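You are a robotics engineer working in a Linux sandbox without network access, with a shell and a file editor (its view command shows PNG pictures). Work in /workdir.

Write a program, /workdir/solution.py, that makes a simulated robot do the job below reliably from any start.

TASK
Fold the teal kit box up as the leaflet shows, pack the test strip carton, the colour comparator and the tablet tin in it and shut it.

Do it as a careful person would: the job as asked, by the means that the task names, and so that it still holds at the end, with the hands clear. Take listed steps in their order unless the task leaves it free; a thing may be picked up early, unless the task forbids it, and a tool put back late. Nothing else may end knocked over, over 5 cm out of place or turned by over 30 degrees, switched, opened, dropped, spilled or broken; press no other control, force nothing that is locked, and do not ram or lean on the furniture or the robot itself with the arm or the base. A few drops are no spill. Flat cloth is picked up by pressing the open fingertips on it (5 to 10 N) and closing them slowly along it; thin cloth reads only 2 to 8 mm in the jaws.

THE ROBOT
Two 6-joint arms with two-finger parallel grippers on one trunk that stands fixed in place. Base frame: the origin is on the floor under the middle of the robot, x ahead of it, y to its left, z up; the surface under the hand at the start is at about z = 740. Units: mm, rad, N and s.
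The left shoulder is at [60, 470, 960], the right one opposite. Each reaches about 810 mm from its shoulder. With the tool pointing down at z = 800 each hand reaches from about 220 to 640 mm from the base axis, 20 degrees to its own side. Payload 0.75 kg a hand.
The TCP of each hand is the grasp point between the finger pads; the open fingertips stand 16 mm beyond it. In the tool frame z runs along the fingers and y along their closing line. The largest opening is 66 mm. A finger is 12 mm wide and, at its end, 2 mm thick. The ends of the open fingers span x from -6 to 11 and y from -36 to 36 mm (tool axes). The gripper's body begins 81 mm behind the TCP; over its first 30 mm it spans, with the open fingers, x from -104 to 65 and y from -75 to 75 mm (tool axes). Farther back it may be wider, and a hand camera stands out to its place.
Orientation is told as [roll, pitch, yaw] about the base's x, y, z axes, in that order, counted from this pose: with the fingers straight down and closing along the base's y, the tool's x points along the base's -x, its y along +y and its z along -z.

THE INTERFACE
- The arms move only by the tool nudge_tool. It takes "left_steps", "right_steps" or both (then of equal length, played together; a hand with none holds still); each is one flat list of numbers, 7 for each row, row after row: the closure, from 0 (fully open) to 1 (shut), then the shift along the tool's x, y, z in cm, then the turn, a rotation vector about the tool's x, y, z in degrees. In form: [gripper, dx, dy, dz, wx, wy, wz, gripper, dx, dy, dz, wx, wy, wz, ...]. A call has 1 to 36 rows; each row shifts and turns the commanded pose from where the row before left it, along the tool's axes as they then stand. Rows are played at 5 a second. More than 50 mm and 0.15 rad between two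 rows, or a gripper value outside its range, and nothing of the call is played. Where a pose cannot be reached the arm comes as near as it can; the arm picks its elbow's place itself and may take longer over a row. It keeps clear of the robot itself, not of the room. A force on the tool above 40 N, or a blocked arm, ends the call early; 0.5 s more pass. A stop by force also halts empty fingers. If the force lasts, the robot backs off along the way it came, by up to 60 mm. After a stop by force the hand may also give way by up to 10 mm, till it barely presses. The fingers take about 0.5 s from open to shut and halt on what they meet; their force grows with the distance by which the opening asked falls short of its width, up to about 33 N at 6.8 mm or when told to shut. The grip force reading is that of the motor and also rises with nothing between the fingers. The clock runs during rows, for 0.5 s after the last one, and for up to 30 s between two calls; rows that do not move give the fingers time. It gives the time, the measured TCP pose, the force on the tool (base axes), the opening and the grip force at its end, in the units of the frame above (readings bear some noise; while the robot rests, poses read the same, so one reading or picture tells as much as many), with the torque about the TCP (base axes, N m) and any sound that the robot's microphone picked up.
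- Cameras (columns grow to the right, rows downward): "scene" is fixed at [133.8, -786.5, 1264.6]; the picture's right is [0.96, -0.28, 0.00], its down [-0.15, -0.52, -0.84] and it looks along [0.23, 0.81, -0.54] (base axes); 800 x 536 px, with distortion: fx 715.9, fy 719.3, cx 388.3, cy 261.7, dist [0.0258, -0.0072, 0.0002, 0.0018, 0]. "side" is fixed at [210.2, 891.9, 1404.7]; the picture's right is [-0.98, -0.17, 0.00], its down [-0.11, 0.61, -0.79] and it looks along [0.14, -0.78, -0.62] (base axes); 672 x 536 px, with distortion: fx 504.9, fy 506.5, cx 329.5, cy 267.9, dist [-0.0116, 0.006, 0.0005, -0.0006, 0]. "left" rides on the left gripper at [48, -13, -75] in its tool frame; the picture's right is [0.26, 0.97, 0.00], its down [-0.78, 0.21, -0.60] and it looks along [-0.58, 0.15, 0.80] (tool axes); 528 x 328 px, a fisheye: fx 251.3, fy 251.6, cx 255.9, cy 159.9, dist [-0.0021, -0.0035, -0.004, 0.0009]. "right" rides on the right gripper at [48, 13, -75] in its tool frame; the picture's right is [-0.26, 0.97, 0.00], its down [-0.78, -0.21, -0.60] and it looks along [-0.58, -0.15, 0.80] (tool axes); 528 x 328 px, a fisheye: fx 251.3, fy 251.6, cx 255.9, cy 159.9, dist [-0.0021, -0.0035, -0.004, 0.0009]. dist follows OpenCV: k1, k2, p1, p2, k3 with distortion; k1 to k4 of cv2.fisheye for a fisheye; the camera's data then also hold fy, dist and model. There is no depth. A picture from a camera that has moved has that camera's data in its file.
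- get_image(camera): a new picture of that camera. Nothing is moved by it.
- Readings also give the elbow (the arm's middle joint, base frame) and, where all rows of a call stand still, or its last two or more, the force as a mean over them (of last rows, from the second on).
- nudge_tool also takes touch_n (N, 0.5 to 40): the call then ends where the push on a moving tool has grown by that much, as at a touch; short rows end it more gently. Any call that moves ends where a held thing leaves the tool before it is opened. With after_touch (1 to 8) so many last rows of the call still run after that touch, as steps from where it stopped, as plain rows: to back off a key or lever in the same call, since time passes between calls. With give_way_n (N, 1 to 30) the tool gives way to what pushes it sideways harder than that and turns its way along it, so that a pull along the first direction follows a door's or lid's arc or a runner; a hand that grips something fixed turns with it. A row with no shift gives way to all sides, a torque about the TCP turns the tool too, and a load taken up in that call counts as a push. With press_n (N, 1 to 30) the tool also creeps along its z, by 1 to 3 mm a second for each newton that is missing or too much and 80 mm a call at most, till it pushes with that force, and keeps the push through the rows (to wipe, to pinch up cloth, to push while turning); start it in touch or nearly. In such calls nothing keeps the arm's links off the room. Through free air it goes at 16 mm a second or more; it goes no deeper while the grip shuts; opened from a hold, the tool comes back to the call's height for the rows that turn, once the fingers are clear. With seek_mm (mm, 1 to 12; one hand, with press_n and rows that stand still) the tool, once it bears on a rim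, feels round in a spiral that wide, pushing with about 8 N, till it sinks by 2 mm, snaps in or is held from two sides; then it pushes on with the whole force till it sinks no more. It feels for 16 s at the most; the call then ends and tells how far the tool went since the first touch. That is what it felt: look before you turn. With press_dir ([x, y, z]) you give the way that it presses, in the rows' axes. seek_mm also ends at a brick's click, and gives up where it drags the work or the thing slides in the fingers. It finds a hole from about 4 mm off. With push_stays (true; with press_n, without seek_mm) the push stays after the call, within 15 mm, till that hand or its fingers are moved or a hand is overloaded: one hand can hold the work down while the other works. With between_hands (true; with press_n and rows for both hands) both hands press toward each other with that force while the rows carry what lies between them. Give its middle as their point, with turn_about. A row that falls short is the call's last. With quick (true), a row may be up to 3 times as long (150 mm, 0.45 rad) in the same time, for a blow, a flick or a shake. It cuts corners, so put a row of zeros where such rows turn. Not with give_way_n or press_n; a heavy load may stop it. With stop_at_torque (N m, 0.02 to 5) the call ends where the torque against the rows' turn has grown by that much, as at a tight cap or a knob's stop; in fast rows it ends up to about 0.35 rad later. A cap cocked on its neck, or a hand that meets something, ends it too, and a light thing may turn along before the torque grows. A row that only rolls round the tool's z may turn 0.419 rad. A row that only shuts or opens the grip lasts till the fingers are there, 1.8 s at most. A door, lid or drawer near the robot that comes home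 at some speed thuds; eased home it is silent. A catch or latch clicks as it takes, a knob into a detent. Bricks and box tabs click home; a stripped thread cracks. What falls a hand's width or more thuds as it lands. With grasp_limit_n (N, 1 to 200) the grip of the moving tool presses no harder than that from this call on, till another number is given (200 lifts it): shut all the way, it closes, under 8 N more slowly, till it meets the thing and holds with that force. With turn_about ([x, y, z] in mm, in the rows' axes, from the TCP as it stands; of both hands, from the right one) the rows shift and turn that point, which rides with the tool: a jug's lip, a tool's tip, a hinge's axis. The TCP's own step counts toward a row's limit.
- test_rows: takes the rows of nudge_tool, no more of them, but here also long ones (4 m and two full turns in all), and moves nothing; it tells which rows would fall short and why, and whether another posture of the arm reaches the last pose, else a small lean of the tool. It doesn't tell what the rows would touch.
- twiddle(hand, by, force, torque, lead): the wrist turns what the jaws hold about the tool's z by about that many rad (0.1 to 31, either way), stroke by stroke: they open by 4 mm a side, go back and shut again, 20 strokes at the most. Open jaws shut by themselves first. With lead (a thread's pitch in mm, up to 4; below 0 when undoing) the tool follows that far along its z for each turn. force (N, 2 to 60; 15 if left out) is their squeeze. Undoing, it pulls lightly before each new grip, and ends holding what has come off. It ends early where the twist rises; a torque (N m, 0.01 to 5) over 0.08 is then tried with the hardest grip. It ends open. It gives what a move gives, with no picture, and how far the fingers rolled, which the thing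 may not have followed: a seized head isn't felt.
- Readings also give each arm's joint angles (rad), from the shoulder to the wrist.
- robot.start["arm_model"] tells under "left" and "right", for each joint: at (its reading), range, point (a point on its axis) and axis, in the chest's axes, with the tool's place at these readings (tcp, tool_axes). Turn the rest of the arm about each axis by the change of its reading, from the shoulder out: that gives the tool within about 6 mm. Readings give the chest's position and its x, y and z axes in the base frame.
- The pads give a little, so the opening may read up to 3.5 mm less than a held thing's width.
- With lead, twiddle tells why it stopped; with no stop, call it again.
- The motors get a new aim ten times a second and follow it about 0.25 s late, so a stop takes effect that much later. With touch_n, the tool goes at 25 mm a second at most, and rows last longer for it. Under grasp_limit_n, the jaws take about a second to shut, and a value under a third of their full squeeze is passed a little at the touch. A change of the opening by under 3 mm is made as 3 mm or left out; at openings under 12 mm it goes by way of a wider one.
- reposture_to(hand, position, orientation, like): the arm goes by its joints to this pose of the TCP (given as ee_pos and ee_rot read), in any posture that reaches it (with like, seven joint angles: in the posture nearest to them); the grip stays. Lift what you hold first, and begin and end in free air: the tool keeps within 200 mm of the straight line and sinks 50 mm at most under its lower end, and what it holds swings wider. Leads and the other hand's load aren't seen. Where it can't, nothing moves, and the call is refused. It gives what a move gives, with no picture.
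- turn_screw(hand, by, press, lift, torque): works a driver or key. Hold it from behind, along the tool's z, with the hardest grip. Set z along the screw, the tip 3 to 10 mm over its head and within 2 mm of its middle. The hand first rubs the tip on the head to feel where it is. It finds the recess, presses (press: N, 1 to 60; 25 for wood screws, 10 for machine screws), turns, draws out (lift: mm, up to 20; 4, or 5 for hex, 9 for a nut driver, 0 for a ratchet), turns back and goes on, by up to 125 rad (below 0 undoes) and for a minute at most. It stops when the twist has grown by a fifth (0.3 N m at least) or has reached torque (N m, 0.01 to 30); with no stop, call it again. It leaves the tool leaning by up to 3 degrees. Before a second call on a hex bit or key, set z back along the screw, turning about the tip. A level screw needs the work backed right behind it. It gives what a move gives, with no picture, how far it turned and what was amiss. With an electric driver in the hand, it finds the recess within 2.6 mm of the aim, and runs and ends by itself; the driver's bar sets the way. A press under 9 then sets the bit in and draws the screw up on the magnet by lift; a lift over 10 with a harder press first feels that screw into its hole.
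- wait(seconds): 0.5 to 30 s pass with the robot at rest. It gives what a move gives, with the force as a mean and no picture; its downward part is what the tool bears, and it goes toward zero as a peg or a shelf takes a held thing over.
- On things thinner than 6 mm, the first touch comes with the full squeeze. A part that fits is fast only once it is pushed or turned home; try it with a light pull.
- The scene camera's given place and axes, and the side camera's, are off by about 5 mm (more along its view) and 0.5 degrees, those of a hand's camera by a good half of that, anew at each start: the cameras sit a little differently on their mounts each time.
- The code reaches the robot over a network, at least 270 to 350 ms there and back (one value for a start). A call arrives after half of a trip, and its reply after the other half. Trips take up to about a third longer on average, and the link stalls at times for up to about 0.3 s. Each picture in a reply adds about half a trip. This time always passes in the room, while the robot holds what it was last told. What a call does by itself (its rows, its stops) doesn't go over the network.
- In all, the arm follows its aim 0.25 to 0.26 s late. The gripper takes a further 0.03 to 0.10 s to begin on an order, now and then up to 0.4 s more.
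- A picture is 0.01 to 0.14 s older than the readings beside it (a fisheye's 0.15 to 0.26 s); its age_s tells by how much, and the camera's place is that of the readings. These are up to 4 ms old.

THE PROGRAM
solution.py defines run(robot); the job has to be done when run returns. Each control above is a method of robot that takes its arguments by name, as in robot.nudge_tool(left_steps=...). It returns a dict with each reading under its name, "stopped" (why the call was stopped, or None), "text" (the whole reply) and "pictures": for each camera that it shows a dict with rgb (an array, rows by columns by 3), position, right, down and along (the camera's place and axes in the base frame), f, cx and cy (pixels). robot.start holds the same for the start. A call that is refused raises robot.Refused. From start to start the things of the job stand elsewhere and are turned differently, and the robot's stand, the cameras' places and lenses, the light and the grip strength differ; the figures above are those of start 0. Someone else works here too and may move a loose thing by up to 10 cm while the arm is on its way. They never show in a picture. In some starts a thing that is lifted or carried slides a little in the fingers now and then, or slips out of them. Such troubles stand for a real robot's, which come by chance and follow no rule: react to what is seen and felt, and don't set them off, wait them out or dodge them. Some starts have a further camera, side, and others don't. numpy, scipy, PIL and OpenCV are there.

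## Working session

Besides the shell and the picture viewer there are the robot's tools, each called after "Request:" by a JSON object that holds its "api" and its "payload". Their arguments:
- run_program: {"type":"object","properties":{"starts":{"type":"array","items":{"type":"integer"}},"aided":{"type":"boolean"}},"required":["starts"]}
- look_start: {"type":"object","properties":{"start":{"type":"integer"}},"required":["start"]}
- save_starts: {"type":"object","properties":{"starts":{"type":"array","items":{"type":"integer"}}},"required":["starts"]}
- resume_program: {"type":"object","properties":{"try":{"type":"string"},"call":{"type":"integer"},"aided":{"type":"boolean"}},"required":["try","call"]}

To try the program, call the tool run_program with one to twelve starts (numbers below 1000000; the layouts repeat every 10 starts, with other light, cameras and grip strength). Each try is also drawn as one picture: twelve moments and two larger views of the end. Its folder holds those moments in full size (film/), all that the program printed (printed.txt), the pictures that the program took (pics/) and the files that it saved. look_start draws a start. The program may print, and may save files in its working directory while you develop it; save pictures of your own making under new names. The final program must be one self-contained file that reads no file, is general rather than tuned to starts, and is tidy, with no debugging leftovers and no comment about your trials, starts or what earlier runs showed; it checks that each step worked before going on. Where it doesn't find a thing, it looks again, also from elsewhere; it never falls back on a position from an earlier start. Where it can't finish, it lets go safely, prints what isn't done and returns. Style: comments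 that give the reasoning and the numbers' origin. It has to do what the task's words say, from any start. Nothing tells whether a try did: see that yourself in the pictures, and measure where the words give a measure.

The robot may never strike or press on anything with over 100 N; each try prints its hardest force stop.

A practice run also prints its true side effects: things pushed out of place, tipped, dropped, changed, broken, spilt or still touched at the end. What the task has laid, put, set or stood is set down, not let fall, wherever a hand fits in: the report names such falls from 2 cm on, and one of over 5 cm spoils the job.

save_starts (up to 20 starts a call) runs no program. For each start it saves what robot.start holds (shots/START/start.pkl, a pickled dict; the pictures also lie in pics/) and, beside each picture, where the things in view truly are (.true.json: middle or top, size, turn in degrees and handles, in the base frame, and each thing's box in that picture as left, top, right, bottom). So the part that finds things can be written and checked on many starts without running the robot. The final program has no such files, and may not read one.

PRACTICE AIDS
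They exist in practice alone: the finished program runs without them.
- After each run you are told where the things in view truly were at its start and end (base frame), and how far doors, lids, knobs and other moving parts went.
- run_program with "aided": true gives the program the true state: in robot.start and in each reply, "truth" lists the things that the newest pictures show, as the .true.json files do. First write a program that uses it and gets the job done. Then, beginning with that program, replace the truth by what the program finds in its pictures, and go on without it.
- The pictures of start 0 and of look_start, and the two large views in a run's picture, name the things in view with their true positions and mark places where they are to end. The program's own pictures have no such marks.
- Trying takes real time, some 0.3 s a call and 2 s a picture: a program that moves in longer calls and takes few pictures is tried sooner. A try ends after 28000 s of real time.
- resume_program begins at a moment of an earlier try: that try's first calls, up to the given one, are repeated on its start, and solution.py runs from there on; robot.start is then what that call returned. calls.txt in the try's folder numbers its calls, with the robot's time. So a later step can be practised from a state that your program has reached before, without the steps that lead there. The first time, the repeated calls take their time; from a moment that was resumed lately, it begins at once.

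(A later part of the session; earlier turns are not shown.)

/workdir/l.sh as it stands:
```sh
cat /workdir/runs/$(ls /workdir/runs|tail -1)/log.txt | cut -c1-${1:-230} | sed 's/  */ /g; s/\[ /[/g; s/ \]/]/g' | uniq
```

```bash
cd /workdir; ./l.sh | grep -v -E '^[0-9]+ (over|near|up|unhold|[lr]:)' | sed 's/[LR]BE=[0-9]* //g'
```

```text
118 hold l: p=[1.1 44.3 3.9] e=[2.2 -2.6 0.9] F=[-4 5 19] w=0.0 LS=81 RS=80 LFE=89 RFE=90 box=[374, 1, 741],-4,0 
121 push l: p=[1.4 43.7 3.8] e=[2.6 -3.2 0.8] F=[0 6 20] w=0.0 r: p=[2.8 -164.9 7.7] e=[2.8 -4.7 0.9] F=[-4 -16 24] w=66.0 LS=81 RS=80 LFE=89 RFE=90 box=[374, 1, 741],-4,0 
122 arc r: p=[-7.4 -123.8 73.5] e=[-7.4 17.2 2.8] F=[1 -1 -6] w=66.0 LS=81 RS=80 LFE=89 RFE=90 FW=1 WT=-1 IW=-1 box=[374, 1, 741],-4,0 
123 wait 3 LS=81 RS=80 LFE=89 RFE=90 FW=1 WT=-1 IW=-1 box=[374, 1, 741],-4,0
124 let l: p=[1.1 44.2 4.1] e=[2.3 -3.7 1.1] F=[-1 3 20] w=0.0 r: p=[-2. -167.9 25.4] e=[-1.9 1.8 -0.7] F=[0 2 2] w=66.0 LS=81 RS=80 LFE=89 RFE=90 FW=1 WT=-1 IW=-1 box=[374, 0, 741],-4,0 
125 look ('right',) LS=81 RS=80 LFE=89 RFE=90 FW=1 WT=-1 IW=-1 box=[374, 0, 741],-4,0
 STOP stopped in row 5 (right hand): the force on the tool passed its limit at 41 N (the readings are from after the stop); the commanded pose is now the measured one
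 NOTE stops so far 1, the hardest at 41 N
 NOTE stopped in row 5 (right hand) the force on the tool passed its limit at 41 N (the readings are from after the stop); the commanded pose is now the measured one
126 behind r: p=[0.3 -165.9 8.6] e=[0.3 0.4 15.5] F=[0 -1 5] w=66.0 LS=81 RS=80 LFE=89 RFE=90 FW=1 WT=-1 IW=-1 box=[374, 0, 741],-4,0 
128 look ('side', 'scene') LS=81 RS=80 LFE=89 RFE=90 FW=1 WT=-1 IW=-1 box=[374, 0, 741],-4,0
```

```bash
cd /workdir; ls; ls runs; cat dev/mot.py; cat dev/act.py; cat solution.py; cat dry.py; cat l.sh
```

```text
cal.py
cal2.py
dev
dry.py
l.sh
pics
runs
sh.py
shots
solution.py
start0
util.py
v
002_start0
003_start2
004_start0
005_start0
006_start0
007_start2
008_start2
009_start2
010_start2
011_start2
012_start2
013_start2
014_start2
015_start2
016_start2
017_start2
018_start2
019_start2
020_start2
021_start2
022_start2
023_start2
import pickle, sys, os
sys.path.insert(0,'/workdir/dev'); sys.path.insert(0,'/workdir')
from kin import *
from vis import PANELS, frames, inside
from scipy.spatial import cKDTree
np.set_printoptions(precision=1,suppress=True,linewidth=200)
LOG=open('log.txt','w')
def log(*a): print(*a,file=LOG,flush=True)
SHORT={'left side':'LS','right side':'RS','left front ear':'LFE','right front ear':'RFE','left back ear':'LBE','right back ear':'RBE','front wall':'FW','wall top':'WT','inner wall':'IW','back wall':'BW','lid':'LID','left lid wing':'LW','right lid wing':'RW','lid flap':'FL'}
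K=np.array([85.,260,225,36,56,20]); BAND=np.array([3,11,10,4,3,4])*1e-3
TIP=16.; OPEN=66.; Z=np.array([0,0,1.]); rad=np.radians
DQ={2:{'left':[-0.17,-0.07,0.04,-0.07,0.17,3.33],'right':[-0.44,0.1,-0.67,1.18,1.98,0.21]}}
class Aim:
    def __init__(s,p,R,w,F=(0,0,0),finger=0,joint=False,step=None):
        s.p=np.asarray(p,float)-R[:,1]*finger*max(w,0)/2; s.R=R; s.w=w; s.F=np.asarray(F,float); s.joint=joint; s.step=step
def _box(x,y,z,n=4): return np.array([[a,b,c] for a in np.linspace(*x,n) for b in np.linspace(*y,n) for c in np.linspace(*z,n)])
def cloud(h,q,w):
    p,R,el,wr=fk(h,q,True); P=[]
    for sg in (-1,1):
        for z in np.linspace(16,-45,9):
            u=(16-z)/61; P+=[[x,sg*(w/2+y),z] for x in (-6-18*u,0,6+22*u) for y in (0,2+20*u)]
        P+=list(_box((-20,20),(sg*w/2,sg*(w/2+40)),(-60,-81),3))
    P=np.r_[P,_box((-22,30),(-68,68),(-81,-111),6),_box((-25,30),(-30,30),(-111,-200),5),_box((-106,-55),(-22,22),(-100,-140)),_box((40,64),(-13*SIDE[h]-11,-13*SIDE[h]+11),(-68,-92),3)]
    P=P@R.T+p; d=unit(el-wr); a=unit(np.cross(d,Z)); b=np.cross(d,a)
    return np.r_[P,[wr+d*t+28*(a*np.cos(f)+b*np.sin(f)) for t in np.arange(-20,300,20) for f in np.arange(8)*np.pi/4]]
class Bot:
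    def __init__(s,robot,resume=None,dq=None):
        s.robot=robot; s.fake=isinstance(robot,Fake); s.r=robot.start; s.n=0; s.rec=[]; s.T={}; s.A={}; s.mem={}
        if resume:
            run,n=resume
            e=[e for e in pickle.load(open(f'/workdir/runs/{run}/rec.pkl','rb')) if e['n']==n][-1]
            s.st=e['st']; s.n=n; s.T=e['T']; s.A=e['A']; s.mem=e['mem']
        else:
            s.st={}
            for h in SIDE:
                d=rad(dq[h]) if dq else np.zeros(6); q=s.q(h)
                s.st[h]=dict(dq=d,q=q+d,s=np.zeros(6),F=np.zeros(3),bias=np.zeros(6),w=OPEN,g=OPEN,cmd=s.pose(h))
        if s.fake: robot.bot=s; s.r=robot.reply()
        s.note(s.r)
    def note(s,r,tag=''):
        if 'time_s' in r: s.r=r
        s.fresh=[]
        for t in r.get('truth',[]):
            k=t['name'].replace('teal kit box ',''); s.T[k]=t
            if k in SHORT: s.A[SHORT[k]]=t['now']; s.fresh.append(SHORT[k])
        s.rec.append(pickle.loads(pickle.dumps(dict(n=s.n,tag=tag,st=s.st,T=s.T,A=s.A,mem=s.mem,r={k:v for k,v in s.r.items() if k not in('pictures','text','truth')},pics=r.get('pictures')))))
    def save(s): pickle.dump(s.rec,open('rec.pkl','wb'))
    def box(s):
        t=s.T['teal kit box']; yaw=rad(t['yaw'])
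        ax=[v['axis'] for k,v in s.T.items() if k in('front wall','back wall') and SHORT[k] in s.fresh]
        return np.array([t['centre'][0],t['centre'][1],740.]),rz(yaw)
    def frame(s): s.o,s.B=s.box()
    def P(s,*p): return s.o+s.B@np.array(p,float).ravel()
    def R(s,z,y): return s.B@tool(z,y)
    def angles(s):
        t=s.T['teal kit box']
        return ' '.join(f"{k}={s.A[k]:.0f}" for k in SHORT.values() if k in s.fresh and abs(s.A[k])>.5)+f" box={[int(v) for v in t['centre']]},{t['yaw']:.0f},{t['tilt']}"
    def pose(s,h): return np.array(s.r[h+'_ee_pos']),rpy2R(s.r[h+'_ee_rot'])
    def q(s,h): return ik(h,*s.pose(h),np.delete(s.r[h+'_joint angles'],2))[0]
    def tip(s,h,finger=0):
        p,R=fk(h,s.q(h)+s.st[h]['dq']); return p+R[:,2]*TIP+R[:,1]*finger*s.r[h+'_grip_width']/2,R
    def aimed(s,h):
        p,R=fk(h,s.st[h]['q']); return p+R[:,2]*TIP,R
    def look(s,*cams,tag=''):
        out={}
        for c in cams:
            r=s.robot.get_image(camera=c); s.n+=1; s.note(r,tag); out.update(r['pictures'])
        log(s.n,'look',cams,tag,s.angles())
        return out
    def wait(s,t,tag=''):
        r=s.robot.wait(seconds=t); s.n+=1; s.note(r,tag); log(s.n,'wait',t,tag,s.angles())
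    def go(s,tag='',step=30,**kw):
        paths={h:kw.pop(h) for h in SIDE if h in kw}; paths={h:p if isinstance(p,list) else [p] for h,p in paths.items()}
        rows={h:[] for h in paths}; worst=dict(reach=0,gap=999,j5=9,lim=9,body=999,table=999)
        for i in range(max(len(p) for p in paths.values())):
            seg={}; n=1
            for h,path in paths.items():
                a=path[min(i,len(path)-1)]; st=s.st[h]; p0,R0=s.aimed(h)
                q1,d=ik(h,a.p-a.R[:,2]*TIP,a.R,st['q']); wv=rotvec(R0.T@a.R); seg[h]=(a,p0,R0,wv,q1); sp=a.step or step
                n=max(n,np.linalg.norm(a.p-p0)/sp,np.linalg.norm(wv)/min(.12,sp/120),np.linalg.norm(a.F-st['F'])/3,np.abs(q1-st['q']).max()/.07 if a.joint else 0)
            n=int(np.ceil(n-1e-6)); st0={h:dict(s.st[h]) for h in paths}
            for k in range(1,n+1):
                u=k/n
                for h,(a,p0,R0,wv,q1) in seg.items():
                    st=s.st[h]; s0=st0[h]
                    if a.joint: q=s0['q']+(q1-s0['q'])*u
                    else:
                        R=R0@rot(wv*u); q,d=ik(h,p0+(a.p-p0)*u-R[:,2]*TIP,R,st['q'])
                    st['s']=np.clip(st['s']+(q-st['q'])/.002,-1,1); st['q']=q; st['F']=s0['F']+(a.F-s0['F'])*u; st['w']=s0['w']+(a.w-s0['w'])*u
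                    if k==n or (abs(st['w']-st['g'])>=4 and abs(a.w-st['w'])>=4): st['g']=st['w']
                    qc=s.command(h); p,R,el,wr=fk(h,qc,True); pc,Rc=st['cmd']; st['cmd']=(p,R)
                    rows[h].append([float(np.clip(1-st['g']/OPEN,0,1)),*(Rc.T@(p-pc)/10).tolist(),*np.degrees(rotvec(Rc.T@R)).tolist()])
                    worst['reach']=max(worst['reach'],np.linalg.norm(wr-[60,470*SIDE[h],960])); worst['j5']=min(worst['j5'],abs(qc[4])); worst['lim']=min(worst['lim'],(qc-QLO).min(),(QHI-qc).min())
                C=[cloud(h,s.st[h]['q'],max(s.st[h]['w'],0)) for h in SIDE]; worst['gap']=min(worst['gap'],cKDTree(C[0]).query(C[1])[0].min())
                C=np.concatenate([cloud(h,s.command(h),max(s.st[h]['w'],0)) for h in paths]); worst['body']=min(worst['body'],np.hypot(np.maximum(C[:,0]-180,0),np.maximum(C[:,2]-835,0)).min())
                worst['table']=min(worst['table'],*[cloud(h,s.st[h]['q'],0)[162:,2].min()-740 for h in paths])
        for a in range(0,len(next(iter(rows.values()))),36):
            r=s.robot.nudge_tool(**{h+'_steps':sum(v[a:a+36],[]) for h,v in rows.items()},**kw); s.n+=1; s.note(r,tag)
            bad=r['stopped'] or any('out of reach' in k for k in r)
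            if r['stopped']: log('  STOP',r['stopped'])
            for k in r:
                if not (k.startswith(('left_','right_','chest')) or 'joints allow' in k or k in ('stopped','text','time_s','truth','pictures')): log('  NOTE',k,r[k])
            if bad: break
        o,B=s.box(); txt=[]
        for h in paths:
            p,R=s.tip(h); txt.append(f"{h[0]}: p={B.T@(p-o)} e={B.T@(p-s.aimed(h)[0])} F={np.round(B.T@np.array(s.r[h+'_contact_force'])).astype(int)} w={s.r[h+'_grip_width']}")
        warn=' '.join(f'!{k}={worst[k]:.2f}' for k,bad in (('reach',worst['reach']>596),('gap',worst['gap']<20),('j5',worst['j5']<.2),('lim',worst['lim']<.03),('body',worst['body']<12),('table',worst['table']<15)) if bad)
        if s.fake:
            if warn: print(s.n,tag,list(paths),warn)
        else: log(s.n,tag,*txt,s.angles(),warn)
        if bad: s.look('side','scene'); raise RuntimeError('stopped')
        return s.r
    def command(s,h):
        st=s.st[h]; q=st['q']; R=fk(h,q)[1]; tau=jac(h,q).T@np.r_[st['F']/1000,np.cross(R[:,2]*TIP/1000,st['F'])]
        return q-st['dq']+BAND*st['s']+tau/K
    def trim(s,*hs):
        for h in hs:
            st=s.st[h]; st['q']=s.q(h)+st['dq']; st['cmd']=fk(h,s.command(h))
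        s.rec[-1]['st']=pickle.loads(pickle.dumps(s.st))

class Fake:
    """stands in for the robot: the arms go where they are aimed"""
    def __init__(s,run,n,box=None):
        e=[e for e in pickle.load(open(f'/workdir/runs/{run}/rec.pkl','rb')) if e['n']==n][-1]; s.start=dict(e['r'],stopped=None); s.box=box
    def reply(s,**k):
        b=s.bot; r=dict(s.start,pictures={})
        for h in SIDE:
            q=b.st[h]['q']-b.st[h]['dq']; p,R=fk(h,q); r[h+'_ee_pos']=p; r[h+'_ee_rot']=R2rpy(R); r[h+'_joint angles']=np.insert(q,2,0); r[h+'_grip_width']=round(max(b.st[h]['w'],0)); r[h+'_contact_force']=[0,0,0]
        if s.box: b.T['teal kit box'].update(centre=[*s.box[:2],741],yaw=s.box[2])
        return r
    nudge_tool=wait=get_image=reply
from mot import *
def lean(h,p,most=575.):
    """tool axes pointing down, leaning toward the shoulder as far as the reach asks"""
    sh=np.array([60,470.*SIDE[h],960]); out=unit((p-sh)*[1,1,0])
    for a in np.arange(8,50,1.):
        z=out*np.sin(rad(a))-Z*np.cos(rad(a))
        if np.linalg.norm(p-z*216-sh)<most: break
    return tool(z,[0,1,0])
class Act(Bot):
    def away(s,h,dz=90,w=None):
        p,R=s.aimed(h); w=s.st[h]['w'] if w is None else w
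        return Aim(np.r_[p[:2],740+dz],R,w)
    def home(s,h):
        return Aim([300,250*SIDE[h],900],tool([0,0,-1],[0,1,0]),s.st[h]['w'],joint=True)
    def drag(s,x,y,yaw):
        s.frame(); o0,a0=s.o,np.arctan2(s.B[1,0],s.B[0,0]); pts={'left':np.array([0,200,3.]),'right':np.array([0,-50,3.])}
        R={h:lean(h,s.P(pts[h])) for h in SIDE}
        s.go('over',**{h:Aim(s.P(pts[h])+Z*60,R[h],0,joint=True) for h in SIDE})
        s.go('near',step=15,**{h:Aim(s.P(pts[h])+Z*14,R[h],0) for h in SIDE}); s.trim(*SIDE)
        s.go('press',step=5,**{h:[Aim(s.P(pts[h]),R[h],0),Aim(s.P(pts[h]),R[h],0,-9*Z)] for h in SIDE})
        at=lambda h,u: o0+(np.array([x,y,740])-o0)*u+rz(a0+(rad(yaw)-a0)*u)@pts[h]
        s.go('drag',step=8,**{h:[Aim(at(h,u),R[h],0,5*unit(at(h,u+.01)-at(h,u))-9*Z) for u in np.linspace(0,1,5)] for h in SIDE})
        if s.fake: s.robot.box=(x,y,yaw)
        s.go('up',step=6,**{h:[Aim(at(h,1),R[h],0),Aim(at(h,1)+Z*15,R[h],0),Aim(at(h,1)+Z*80,R[h],0,step=30)] for h in SIDE})
    def hold(s,h,x,y,R,F=20):
        s.frame(); p=s.P(x,y,3)
        s.go('over',**{h:Aim(p+Z*90,R,0,joint=True)})
        s.go('near',step=20,**{h:Aim(p+Z*14,R,0)}); s.trim(h)
        s.go('hold',step=5,**{h:[Aim(p,R,0),Aim(p,R,0,-F*Z)]}); s.mem['hold']=(h,p,R,F)
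    def holding(s,extra=0*Z):
        h,p,R,F=s.mem['hold']; return {h:Aim(p,R,0,extra-F*Z)}
    def unhold(s):
        h,p,R,F=s.mem.pop('hold')
        s.go('unhold',step=6,**{h:[Aim(p,R,0),Aim(p+Z*15,R,0),Aim(p+Z*100,R,0,step=30)]})
    def edge(s,hinge,out,L,R,finger):
        s.frame(); H=s.P(*hinge,1.5); d0=s.B@np.r_[out,0.]; ax=np.cross(d0,Z)
        along=unit(R[:,2]-ax*(R[:,2]@ax)); flat=np.degrees(np.arctan2(-along@Z,-along@d0))
        def at(a,deep=0,gap=0,f=0,t=0,dn=0,w=OPEN,step=None):
            b=rad(a); d=d0*np.cos(b)+Z*np.sin(b); n=Z*np.cos(b)-d0*np.sin(b)
            p=H+d*L-n*1.5+deep*(along if a<flat else -d)+gap*d0
            return Aim(p,R,w,-f*d+t*n-dn*Z,finger,step=step)
        return at,d0
    def prise(s,h,hinge,out,L,R,finger,push=16,down=10,top=40,t0=3):
        at,d0=s.edge(hinge,out,L,R,finger); a=at(0,gap=7)
        s.go('over',**{h:Aim(a.p+Z*80,R,OPEN,joint=True)})
        s.go('near',step=20,**{h:Aim(a.p+Z*14,R,OPEN)}); s.trim(h)
        s.go('push',step=3,**{h:[a,at(0,gap=7,dn=3),at(0,f=3,dn=3),at(0,f=3,dn=down),at(0,f=push,dn=down)]},**s.holding(d0*push*.5))
        s.go('arc',step=6,**{h:[at(a,f=push,t=t0*(1+a/40)) for a in range(0,top+1,5)]})
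        s.wait(3)
        s.go('let',step=6,**{h:[at(top-10,f=4,t=2),at(top-20),at(top-25,gap=12)]},**s.holding())
    def overfold(s,h,hinge,out,L,R,finger,a0,top=135,time=8):
        at,d0=s.edge(hinge,out,L,R,finger); deep=min(14,L*np.sin(rad(a0))-1); a=at(a0,deep,gap=9)
        s.go('behind',step=8,**{h:a}); s.trim(h)
        s.go('raise',step=7,**{h:[at(a0,deep,f=6,t=1)]+[at(a,np.interp(a,[a0,70],[deep,14]),f=np.interp(a,[45,75],[6,0]),t=3) for a in np.linspace(a0,90,8)[1:]]})
        s.go('over',step=7,**{h:[at(90,14,t=3,w=32)]+[at(a,14,t=4,w=32) for a in np.linspace(90,top,5)[1:]]})
        s.wait(time)
        s.go('back',step=10,**{h:[at(a,14,w=32) for a in np.linspace(top,60,5)]+[Aim(at(60,14,w=32).p+Z*70,R,32,step=30)]})
    def ear(s,h,sx,sy,side=80,top=150,time=8,z=27,r=40):
        s.frame(); turn=sx*sy; R0=s.R([0,0,-1],[turn,0,0])
        def at(a,w,dz=0,x=104,F=0):
            T=rz(turn*rad(a)); return Aim(s.P(np.array([sx*x,sy*78.3,z+dz])+T@[0,sy*r,0]),T@R0,w)
        x0=101.5+45/np.tan(rad(side))
        s.go('over',**{h:Aim(at(0,0,60,x0).p,R0,30,joint=True)})
        s.go('near',step=20,**{h:at(0,30,38,x0)}); s.trim(h)
        s.go('grip',step=10,**{h:[at(0,30,0,x0),at(0,16,0,103),at(0,0,0,102),at(0,0,0,102)]})
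        for k in range(3): s.go('twist',step=15,**{h:[at(a,0,x=np.interp(a,[0,45],[102,104])) for a in np.linspace(top*k/3,top*(k+1)/3,6)[1:]]})
        s.wait(time)
        s.go('let',step=15,**{h:[at(a,0) for a in np.linspace(top,90,6)[1:]]+[at(90,20),at(90,20)]})
        s.go('out',**{h:at(90,20,70)})
    def roll(s,h='right',x=0):
        s.frame()
        def at(y,z,w,tilt,F=(0,0,0),finger=1): return Aim(s.P(x,y,z),s.R([0,np.tan(rad(tilt)),-1],[0,1,0]),w,s.B@F,finger)
        s.go('over',**{h:at(-150,150,66,15)})
        s.go('near',step=20,**{h:at(-135,80,66,15)}); s.trim(h)
        for p in ([(-100,82,66,15)],[(-80,84,66,15)],[(-62,84,66,15)],[(-48,74,66,15)],[(-42,58,66,15)],[(-43,44,52,10)],[(-50,30,36,5)],[(-62,20,22,0)],[(-73,16,10,0)],[(-78,16,0,0)]):
            s.go('roll',step=6,**{h:[at(*a) for a in p]})
            if 'click' in s.r['text']: log('CLICK',[l for l in s.r['text'].split('\n') if 'click' in l])
        s.look(h); s.wait(3)
        s.go('open',step=6,**{h:[at(-78,16,30,0,finger=0)]*3}); s.go('out',**{h:at(-78,100,30,0,finger=0)})
import sys; sys.path.insert(0,'/workdir/dev')
from act import *
def run(robot):
    b=Act(robot,resume=('022_start2',115))
    try:
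        b.frame()
        b.hold('left',0,45,b.R([.15,-.55,-1],[-1,0,0]),20)
        e=((0,-81.5),(0,-1),111,b.R([0,.21,-1],[0,1,0]),-1)
        b.prise('right',*e,push=9,t0=2,top=35); b.look('right')
        at,d0=b.edge(*e); a0=b.A['FW']+(b.A['IW']+b.A['WT'])*.5 if not b.fake else 15
        b.go('behind',step=8,right=at(a0,14,gap=9)); b.trim('right')
        for a in np.linspace(a0,90,6): b.go('raise',step=8,right=at(a,np.interp(a,[a0,60,90],[14,14,30]),f=np.interp(a,[45,75],[3,0]),t=1.5))
        b.wait(8); b.look('right','side')
        b.go('let',right=[at(70,30),at(45,30),Aim(at(45,30).p+Z*60,e[3],66)]); b.look('right')
        b.roll(); b.look('right','side')
    finally: b.save()
import sys,re,os; sys.path.insert(0,'/workdir/dev'); os.chdir('/tmp')
src=open('/workdir/solution.py').read(); m=re.search(r"resume=\('(\w+)',(\d+)\)",src)
ns={}; exec(src,ns); ns['run'](ns['Fake'](m[1],int(m[2])))
cat /workdir/runs/$(ls /workdir/runs|tail -1)/log.txt | cut -c1-${1:-230} | sed 's/  */ /g; s/\[ /[/g; s/ \]/]/g' | uniq
```

```bash
cd /workdir; cat dev/kin.py; cat dev/vis.py; cat util.py; cat sh.py
```

```text
import numpy as np, cv2
from scipy.spatial.transform import Rotation
SIDE = {'left': 1, 'right': -1}
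def rot(v): return cv2.Rodrigues(np.asarray(v, float))[0]
def rotvec(R): return Rotation.from_matrix(R).as_rotvec()
def rx(a): return rot([a,0,0])
def ry(a): return rot([0,a,0])
def rz(a): return rot([0,0,a])
def unit(v): v=np.asarray(v,float); return v/np.linalg.norm(v)
DOWN = np.diag([-1., 1., -1.])
def rpy2R(r): return Rotation.from_euler('xyz', r).as_matrix() @ DOWN
def R2rpy(R): return Rotation.from_matrix(R @ DOWN).as_euler('xyz')
UP,OFF,FORE,HAND=305.94,0.19740,300.,200.
QLO=np.array([-3.054,-1.815,0.035,-3.054,-1.8326,-3.054]); QHI=np.array([3.054,1.2217,3.1067,3.054,2.199,3.054])
def fk(side,q,full=False):
    s=SIDE[side]; sh=np.array([60,470.*s,960]); A=rz(-s*q[0])
    el=sh+A@ry(q[1]+OFF)@[0,0,UP]; F=A@ry(q[1]+q[2]); wr=el+F@[0,0,FORE]
    R=F@rz(-s*q[3])@ry(q[4])@rz(-s*q[5])
    p=wr+R[:,2]*HAND
    return (p,R,el,wr) if full else (p,R)
def ik(side,p,R,near=None):
    s=SIDE[side]; w=np.asarray(p)-R[:,2]*HAND-[60,470.*s,960]
    az=np.arctan2(w[1],w[0]); r=np.hypot(w[0],w[1]); d=np.linalg.norm(w)
    dd=min(d,UP+FORE-1e-3); a=np.arctan2(r,w[2])
    u=a-np.arccos((UP*UP+dd*dd-FORE*FORE)/(2*UP*dd)); f=a+np.arccos((FORE*FORE+dd*dd-UP*UP)/(2*FORE*dd))
    M=(rz(az)@ry(f)).T@R
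    b=np.arccos(np.clip(M[2,2],-1,1)); a1=np.arctan2(M[1,2],M[0,2]); a2=np.arctan2(M[2,1],-M[2,0])
    wrap=lambda x:(x+np.pi)%(2*np.pi)-np.pi
    c=[np.array([-s*az,u-OFF,f-u+OFF,wrap(-s*(a1+k*np.pi)),b*(1-2*k),wrap(-s*(a2+k*np.pi))]) for k in (0,1)]
    if near is None: return c[0],d
    return min(c,key=lambda q:np.abs(q-near).sum()),d
def tool(z,y):
    z=unit(z); y=np.asarray(y,float); y=unit(y-z*(y@z)); return np.stack([np.cross(y,z),y,z],1)
def jac(side,q):
    """6x6: TCP shift (mm) and turn (rad) per joint rad"""
    p,R=fk(side,q); J=np.zeros((6,6))
    for i in range(6):
        d=np.array(q,float); d[i]+=1e-4; p2,R2=fk(side,d); S=R2@R.T
        J[:,i]=np.r_[p2-p,S[2,1],S[0,2],S[1,0]]/1e-4
    return J
from kin import *
def _mirror(p): return [(-x,y) for x,y in p]
def _flip(p): return [(x,-y) for x,y in p]
def _sym(p): return p+_mirror(p)[::-1]
_SIDE=[(101.5,-78.3),(154.5,-78.3),(154.5,78.3),(101.5,78.3)]
_EAR=[(104,78.3),(153,78.3),(153,120),(143,137),(104,137)]
_WING=[(96.7,139.5),(109,146),(124.5,160),(141.5,190),(141.5,266),(96.7,283.7)]
# name: parent, point on hinge, axis, outline
PANELS={
 'base':(None,None,None,_sym([(101.5,-81.5),(101.5,81.5)])),
 'RS':('base',(101.5,0),(0,-1),_SIDE),'LS':('base',(-101.5,0),(0,1),_mirror(_SIDE)),
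 'RBE':('RS',(0,78.3),(1,0),_EAR),'LBE':('LS',(0,78.3),(1,0),_mirror(_EAR)),
 'RFE':('RS',(0,-78.3),(-1,0),_flip(_EAR)),'LFE':('LS',(0,-78.3),(-1,0),_flip(_mirror(_EAR))),
 'FW':('base',(0,-81.5),(-1,0),_sym([(101.5,-81.5),(101.5,-134.5)])),
 'WT':('FW',(0,-134.5),(-1,0),_sym([(98,-134.5),(98,-141.4)])),
 'IW':('WT',(0,-141.4),(-1,0),_sym([(98,-141.4),(96,-192.5),(72,-192.5),(70,-195.5),(40,-195.5),(38,-192.5)])),
 'BW':('base',(0,81.5),(1,0),_sym([(101.5,81.5),(101.5,134.5)])),
 'LID':('BW',(0,134.5),(1,0),_sym([(96.7,134.5),(96.7,287.7)])),
 'RW':('LID',(96.7,0),(0,-1),_WING),'LW':('LID',(-96.7,0),(0,1),_mirror(_WING)),
 'FL':('LID',(0,287.7),(1,0),_sym([(91.5,287.7),(80,332.7)]))}
HALF=1.5
def frames(ang):
    """flat coords (z=0 mid-plane) -> box frame (z=0 table)"""
    F={}
    for n,(par,pt,ax,_) in PANELS.items():
        if par is None: F[n]=(np.eye(3),np.array([0,0,HALF])); continue
        R=rot(np.array([*ax,0.])*np.radians(ang.get(n,0.))); c=np.array([*pt,0.]); Rp,tp=F[par]
        F[n]=(Rp@R,Rp@(c-R@c)+tp)
    return F
def project(c,P):
    d=np.asarray(P,float)-c['position']
    x=d@c['right'];y=d@c['down'];z=d@c['along']; k=c['dist']
    if c['model']=='fisheye':
        r=np.hypot(x,y)+1e-9; th=np.minimum(np.arctan2(r,z),1.6); t2=th*th
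        td=th*(1+t2*(k[0]+t2*(k[1]+t2*(k[2]+t2*k[3])))); u,v=x/r*td,y/r*td
    else:
        z=np.maximum(z,1); a,b=x/z,y/z;r2=np.minimum(a*a+b*b,2);g=1+r2*(k[0]+r2*(k[1]+r2*k[4]))
        u=a*g+2*k[2]*a*b+k[3]*(r2+2*a*a); v=b*g+k[2]*(r2+2*b*b)+2*k[3]*a*b
    return np.stack([c['f']*u+c['cx'],c['fy']*v+c['cy']],-1)
def moved(c,t,w,about=None):
    R=rot(w); about=c['position'] if about is None else about
    return dict(c,position=about+R@(c['position']-about)+t,right=R@c['right'],down=R@c['down'],along=R@c['along'])
def inside(poly,xy):
    p=np.asarray(poly,float); q=np.roll(p,-1,0); x,y=xy[:,:1],xy[:,1:2]
    return (((p[:,1]>y)!=(q[:,1]>y))&(x<p[:,0]+(y-p[:,1])*(q[:,0]-p[:,0])/(q[:,1]-p[:,1]+1e-12))).sum(1)%2==1
def _samples(gap=5.):
    out={}
    for n,(_,_,_,poly) in PANELS.items():
        p=np.array(poly,float); S=[]
        sg=np.sign(np.sum(p[:,0]*np.roll(p[:,1],-1)-p[:,1]*np.roll(p[:,0],-1)))
        for a,b in zip(p,np.roll(p,-1,0)):
            L=np.linalg.norm(b-a); t=(b-a)/L; nr=sg*np.array([t[1],-t[0]])
            if L>8: S+=[np.r_[a+t*u,t,nr] for u in np.linspace(3,L-3,max(2,int(L/gap)))]
        out[n]=np.array(S)
    return out
SAMPLES=_samples()
def draw(c,box,ang,k=1):
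    im=cv2.resize(np.ascontiguousarray(c['rgb'][:,:,::-1]),None,fx=k,fy=k,interpolation=cv2.INTER_CUBIC); F=frames(ang); o=np.array([box[0],box[1],740.]); B=rz(box[2])
    for n,(_,_,_,poly) in PANELS.items():
        R,t=F[n]; sg=np.sign((B.T@(c['position']-o)-t)@R[:,2]); p=np.array(poly,float)
        p=np.concatenate([np.linspace(a,b,12) for a,b in zip(p,np.roll(p,-1,0))])
        P=(np.c_[p,np.full(len(p),sg*HALF)]@R.T+t)@B.T+o
        cv2.polylines(im,[(((project(c,P)+.5)*k-.5)*8).clip(-1e5,1e5).astype(np.int32)],True,(255,0,255),1,cv2.LINE_AA,3)
    return im
def prep(c):
    if 'teal' not in c:
        f=c['rgb'].astype(np.float32); f=cv2.GaussianBlur(f,(0,0),.6)
        c['teal']=(f[...,1]+f[...,2])/2-f[...,0]; c['lum']=f.mean(2)
        dark=((f.max(2)<75)&(c['teal']<12)).astype(np.uint8)
        c['dark']=cv2.dilate(cv2.morphologyEx(dark,cv2.MORPH_OPEN,np.ones((6,6),np.uint8)),np.ones((5,5),np.uint8))
    return c
def hits(F,eye,P,skip):
    """nearest panel along each ray eye->P, as a fraction of the way"""
    best=np.full(len(P),np.inf)
    for n,(R,t) in F.items():
        e=R.T@(eye-t); d=(P-eye)@R; s=(np.sign(e[2])*HALF-e[2])/(d[:,2]+1e-12)
        ok=(s>0)&(skip!=n)
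        ok[ok]=inside(PANELS[n][3],e[:2]+s[ok,None]*d[ok,:2])
        best[ok]=np.minimum(best[ok],s[ok])
    return best
def outline(c,box,ang,px=4.):
    """silhouette samples: panel name, flat point, pixel, outward pixel normal"""
    F=frames(ang); o=np.array([box[0],box[1],740.]); B=rz(box[2]); eye=B.T@(c['position']-o)
    N=[];X=[];P=[];T=[];O=[]
    for n,S in SAMPLES.items():
        R,t=F[n]; x=np.c_[S[:,:2],np.full(len(S),np.sign((eye-t)@R[:,2])*HALF)]
        N+=[n]*len(S); X.append(x); P.append(x@R.T+t); T.append(S[:,2:4]@R[:,:2].T); O.append(S[:,4:6]@R[:,:2].T)
    N=np.array(N);X,P,T,O=map(np.concatenate,(X,P,T,O))
    ray=P-eye; dist=np.linalg.norm(ray,axis=1)[:,None]; ray/=dist
    out=np.cross(T,ray); ln=np.linalg.norm(out,axis=1); out/=ln[:,None]+1e-9; face=np.sum(out*O,1); out*=np.sign(face)[:,None]
    uv=project(c,P@B.T+o); H,W=c['rgb'].shape[:2]
    ok=(uv[:,0]>3)&(uv[:,0]<W-4)&(uv[:,1]>3)&(uv[:,1]<H-4)&(ln>.2)&(np.abs(face)>.12)
    N,X,P,T,uv,out,dist=(a[ok] for a in (N,X,P,T,uv,out,dist))
    ok=np.isinf(hits(F,eye,P+out*dist*px/c['f'],N))&np.isinf(hits(F,eye,P+out*dist*1.5/c['f'],N))&(hits(F,eye,P,N)>.99)
    N,X,P,T,uv,out=(a[ok] for a in (N,X,P,T,uv,out))
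    t=project(c,(P+T)@B.T+o)-uv; nr=np.c_[t[:,1],-t[:,0]]; nr/=np.linalg.norm(nr,axis=1)[:,None]+1e-9
    nr*=np.sign(np.sum(nr*(project(c,(P+out)@B.T+o)-uv),1))[:,None]
    return N,X,uv,nr
def search(c,uv,nr,L):
    s=np.arange(-L-4,L+4.1,.5); g=(uv[:,None]+nr[:,None]*s[:,None]).astype(np.float32)
    get=lambda im,b: cv2.remap(im,g[...,0],g[...,1],cv2.INTER_LINEAR,borderValue=b).astype(np.float32)
    t=get(c['teal'],0); dark=get(c['dark'],1); lum=get(c['lum'],0)
    a=t[:,:-16]; b=t[:,16:]; grad=t[:,6:-10]-t[:,10:-6]
    good=(t[:,2:-14]/(lum[:,2:-14]+15)>.3)&(t[:,14:-2]/(lum[:,14:-2]+15)<.22)&(dark[:,8:-8]==0)&(dark[:,16:]==0)&(dark[:,:-16]==0)
    sc=np.where(good,grad/(np.maximum(a,t[:,2:-14])+10),0); pk=np.zeros_like(good); pk[:,1:-1]=(grad[:,1:-1]>=grad[:,:-2])&(grad[:,1:-1]>grad[:,2:])&(sc[:,1:-1]>.25)
    ss=s[8:-8]; i=np.argmax(np.where(pk,sc*np.exp(-.5*(ss/(.8*L))**2),0),1); r=np.arange(len(i)); ok=pk[r,i]; i=np.clip(i,1,len(ss)-2)
    y0,y1,y2=grad[r,i-1],grad[r,i],grad[r,i+1]
    return ss[i]+.25*(y0-y2)/np.minimum(y0-2*y1+y2,-1e-6),ok
def place(N,X,box,ang):
    F=frames(ang); P=np.zeros_like(X)
    for n in set(N): m=N==n; P[m]=X[m]@F[n][0].T+F[n][1]
    return P@rz(box[2]).T+[box[0],box[1],740.]
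def fit(cams,box,ang,free=(),sbox=(30,30,.1),scam=None,sang=20.,Ls=(20,12,8,5,4,3)):
    """returns cams, box, ang, info"""
    cams=[prep(c) for c in cams]; nc=len(cams); scam=scam or [(1e-3,1e-6)]*nc; free=list(free)
    sig=np.r_[sbox,np.full(len(free),sang),np.concatenate([[a]*3+[b]*3 for a,b in scam])]; x=np.zeros(len(sig)); k0=3+len(free)
    def un(x):
        v=x*sig; a=dict(ang); a.update({n:ang.get(n,0)+v[3+i] for i,n in enumerate(free)})
        return [moved(c,v[k0+6*i:k0+6*i+3],v[k0+6*i+3:k0+6*i+6],c.get('about')) for i,c in enumerate(cams)],np.array(box)+v[:3],a
    for L in Ls:
        cs,b,a=un(x); M=[]; tot=0
        for c in cs:
            N,X,uv,nr=outline(c,b,a); tot+=len(N)
            if len(N)==0: M.append((N,X,uv,nr)); continue
            d,ok=search(c,uv,nr,L); M.append((N[ok],X[ok],(uv+nr*d[:,None])[ok],nr[ok]))
        def res(x):
            cs,b,a=un(x); return np.concatenate([np.sum((project(c,place(N,X,b,a))-uv)*nr,1) for c,(N,X,uv,nr) in zip(cs,M)])
        r=res(x); J=np.stack([(res(x+1e-3*e)-r)/1e-3 for e in np.eye(len(x))],1); dx=np.zeros(len(x))
        for k in (1,.5,.3,.2,.2):
            w=1/(1+((r+J@dx)/max(.7,k*L))**2)/2.5**2
            H=J.T@(J*w[:,None])+np.eye(len(x)); dx=-np.linalg.solve(H,J.T@(w*r)+x)
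        x=x+dx; r=r+J@dx
    sd=np.sqrt(np.diag(np.linalg.inv(H)))*sig
    return (*un(x),dict(n=int((abs(r)<1.5).sum()),tot=tot,rms=float(np.sqrt(np.mean(np.minimum(r*r,4)))) if len(r) else 0,sd=sd,x=x*sig,M=M,r=r))
import pickle,cv2,numpy as np,json,glob
def load(s): return pickle.load(open(f'/workdir/shots/{s}/start.pkl','rb'))
def truth(s):
    T={}
    for f in glob.glob(f'/workdir/shots/{s}/pics/*.true.json'):
        for t in json.load(open(f))['things']: T[t['name']]=t
    return T
def proj(c,P):
    P=np.asarray(P,float); d=P-np.asarray(c['position'])
    x=d@np.asarray(c['right']);y=d@np.asarray(c['down']);z=d@np.asarray(c['along'])
    k=c['dist']
    if c['model']=='fisheye':
        r=np.hypot(x,y)+1e-9; th=np.arctan2(r,z); t2=th*th
        td=th*(1+t2*(k[0]+t2*(k[1]+t2*(k[2]+t2*k[3]))))
        u,v=x/r*td,y/r*td
    else:
        a,b=x/z,y/z;r2=a*a+b*b;g=1+r2*(k[0]+r2*(k[1]+r2*k[4]))
        u=a*g+2*k[2]*a*b+k[3]*(r2+2*a*a); v=b*g+k[2]*(r2+2*b*b)+2*k[3]*a*b
    return np.stack([c['f']*u+c['cx'],c['fy']*v+c['cy']],-1)
def rect(c,ctr,yaw,z,xr,yr,s=2):
    xs=np.arange(xr[0],xr[1],1/s); ys=np.arange(yr[1],yr[0],-1/s)
    X,Y=np.meshgrid(xs,ys); a=np.radians(yaw)
    P=np.stack([ctr[0]+X*np.cos(a)-Y*np.sin(a),ctr[1]+X*np.sin(a)+Y*np.cos(a),X*0+z],-1)
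    uv=proj(c,P).astype(np.float32)
    return cv2.remap(np.ascontiguousarray(c['rgb'][:,:,::-1]),uv[...,0],uv[...,1],cv2.INTER_CUBIC)
import sys; sys.path.insert(0,'/workdir/dev')
def lastrun(): return sorted(glob.glob('/workdir/runs/*'),key=lambda s:int(s.split('/')[-1].split('_')[0]))[-1].split('/')[-1]
def rec(run=None):
    run=run or lastrun()
    if isinstance(run,int): run=glob.glob(f'/workdir/runs/{run:03d}_*')[0].split('/')[-1]
    return pickle.load(open(f'/workdir/runs/{run}/rec.pkl','rb'))
def sheet(ims,cols,out='/workdir/v/a.png',size=None):
    size=size or (max(i.shape[1] for i in ims),max(i.shape[0] for i in ims))
    o=[]
    for i in ims:
        k=min(size[0]/i.shape[1],size[1]/i.shape[0]); i=cv2.resize(i,None,fx=k,fy=k,interpolation=cv2.INTER_AREA if k<1 else cv2.INTER_CUBIC)[:size[1],:size[0]]
        t=np.zeros((size[1],size[0],3),np.uint8); t[:i.shape[0],:i.shape[1]]=i; o.append(t)
    while len(o)%cols: o.append(o[0]*0)
    cv2.imwrite(out,np.vstack([np.hstack(o[i:i+cols]) for i in range(0,len(o),cols)]))
def bgr(c): return np.ascontiguousarray(c['rgb'][:,:,::-1])
from util import *
import sys
R=rec(); cams=sys.argv[1].split(','); sl=eval('slice('+(sys.argv[2] if len(sys.argv)>2 else 'None')+')'); cols=int(sys.argv[3]) if len(sys.argv)>3 else 3
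ims=[]
for e in [e for e in R if e["n"]>0]:
    for c,p in (e['pics'] or {}).items():
        if c in cams:
            i=bgr(p); cv2.putText(i,f"{e['n']} {c} {e['tag']}",(5,22),0,.7,(0,0,255),2); ims.append(i)
sheet(ims[sl],cols)
```

View /workdir/start0/pics/000_scene.png

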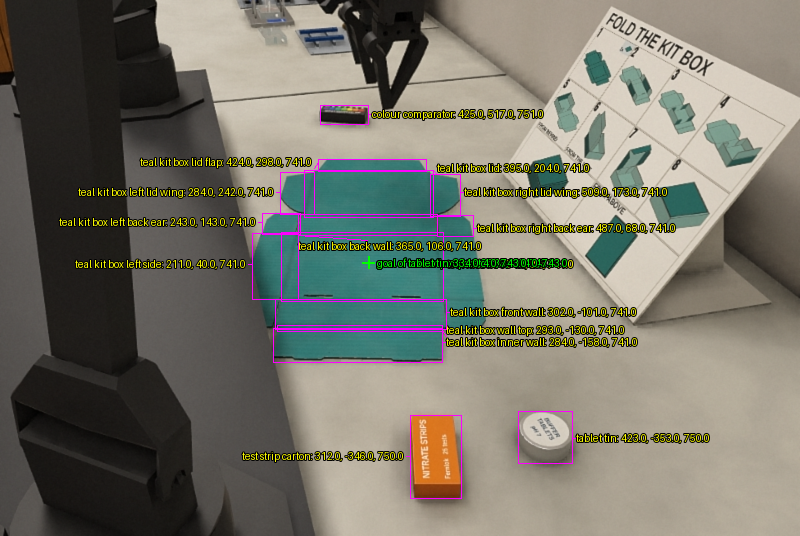

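```bash
cd /workdir; ./l.sh; ls runs/023_start2 runs/023_start2/*/ | head -50; ls v
```

```text
116 over l: p=[1. 43.6 93.3] e=[1. -1.4 0.3] F=[-6 8 2] w=0.0 LS=81 RS=80 LFE=89 RFE=90 LBE=89 RBE=90 box=[373, 3, 741],-4,0 
117 near l: p=[-2.2 45.5 15.3] e=[-2.2 0.5 -1.7] F=[-3 3 5] w=0.0 LS=81 RS=80 LFE=89 RFE=90 LBE=89 RBE=90 box=[373, 3, 741],-4,0 
118 hold l: p=[1.1 44.3 3.9] e=[2.2 -2.6 0.9] F=[-4 5 19] w=0.0 LS=81 RS=80 LFE=89 RFE=90 LBE=89 RBE=90 box=[374, 1, 741],-4,0 
119 over r: p=[-0.6 -164.3 87.6] e=[-0.6 2.9 0.8] F=[-6 -5 2] w=66.0 LS=81 RS=80 LFE=89 RFE=90 LBE=89 RBE=90 box=[374, 1, 741],-4,0 
120 near r: p=[-0.1 -164.9 21.] e=[-0.1 2.3 0.2] F=[1 2 3] w=66.0 LS=81 RS=80 LFE=89 RFE=90 LBE=89 RBE=90 box=[374, 1, 741],-4,0 
121 push l: p=[1.4 43.7 3.8] e=[2.6 -3.2 0.8] F=[0 6 20] w=0.0 r: p=[2.8 -164.9 7.7] e=[2.8 -4.7 0.9] F=[-4 -16 24] w=66.0 LS=81 RS=80 LFE=89 RFE=90 LBE=89 RBE=90 box=[374, 1, 741],-4,0 
122 arc r: p=[-7.4 -123.8 73.5] e=[-7.4 17.2 2.8] F=[1 -1 -6] w=66.0 LS=81 RS=80 LFE=89 RFE=90 LBE=89 RBE=89 FW=1 WT=-1 IW=-1 box=[374, 1, 741],-4,0 
123 wait 3 LS=81 RS=80 LFE=89 RFE=90 LBE=89 RBE=89 FW=1 WT=-1 IW=-1 box=[374, 1, 741],-4,0
124 let l: p=[1.1 44.2 4.1] e=[2.3 -3.7 1.1] F=[-1 3 20] w=0.0 r: p=[-2. -167.9 25.4] e=[-1.9 1.8 -0.7] F=[0 2 2] w=66.0 LS=81 RS=80 LFE=89 RFE=90 LBE=89 RBE=89 FW=1 WT=-1 IW=-1 box=[374, 0, 741],-4,0 
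125 look ('right',) LS=81 RS=80 LFE=89 RFE=90 LBE=89 RBE=89 FW=1 WT=-1 IW=-1 box=[374, 0, 741],-4,0
 STOP stopped in row 5 (right hand): the force on the tool passed its limit at 41 N (the readings are from after the stop); the commanded pose is now the measured one
 NOTE stops so far 1, the hardest at 41 N
 NOTE stopped in row 5 (right hand) the force on the tool passed its limit at 41 N (the readings are from after the stop); the commanded pose is now the measured one
126 behind r: p=[0.3 -165.9 8.6] e=[0.3 0.4 15.5] F=[0 -1 5] w=66.0 LS=81 RS=80 LFE=89 RFE=90 LBE=89 RBE=89 FW=1 WT=-1 IW=-1 box=[374, 0, 741],-4,0 
128 look ('side', 'scene') LS=81 RS=80 LFE=89 RFE=90 LBE=89 RBE=89 FW=1 WT=-1 IW=-1 box=[374, 0, 741],-4,0
runs/023_start2:
calls.txt
film
film.png
log.txt
pics
printed.txt
rec.pkl
solution.py

runs/023_start2/film/:
00_160s.png
01_181s.png
02_192s.png
03_219s.png
04_232s.png
05_258s.png
06_274s.png
07_310s.png
08_328s.png
09_357s.png
10_379s.png
11_390s.png

runs/023_start2/pics/:
153_scene.json
153_scene.png
164_right.json
164_right.png
166_side.json
166_side.png
167_scene.json
167_scene.png
a.png
all.png
b.png
c.png
cal3.pkl
```

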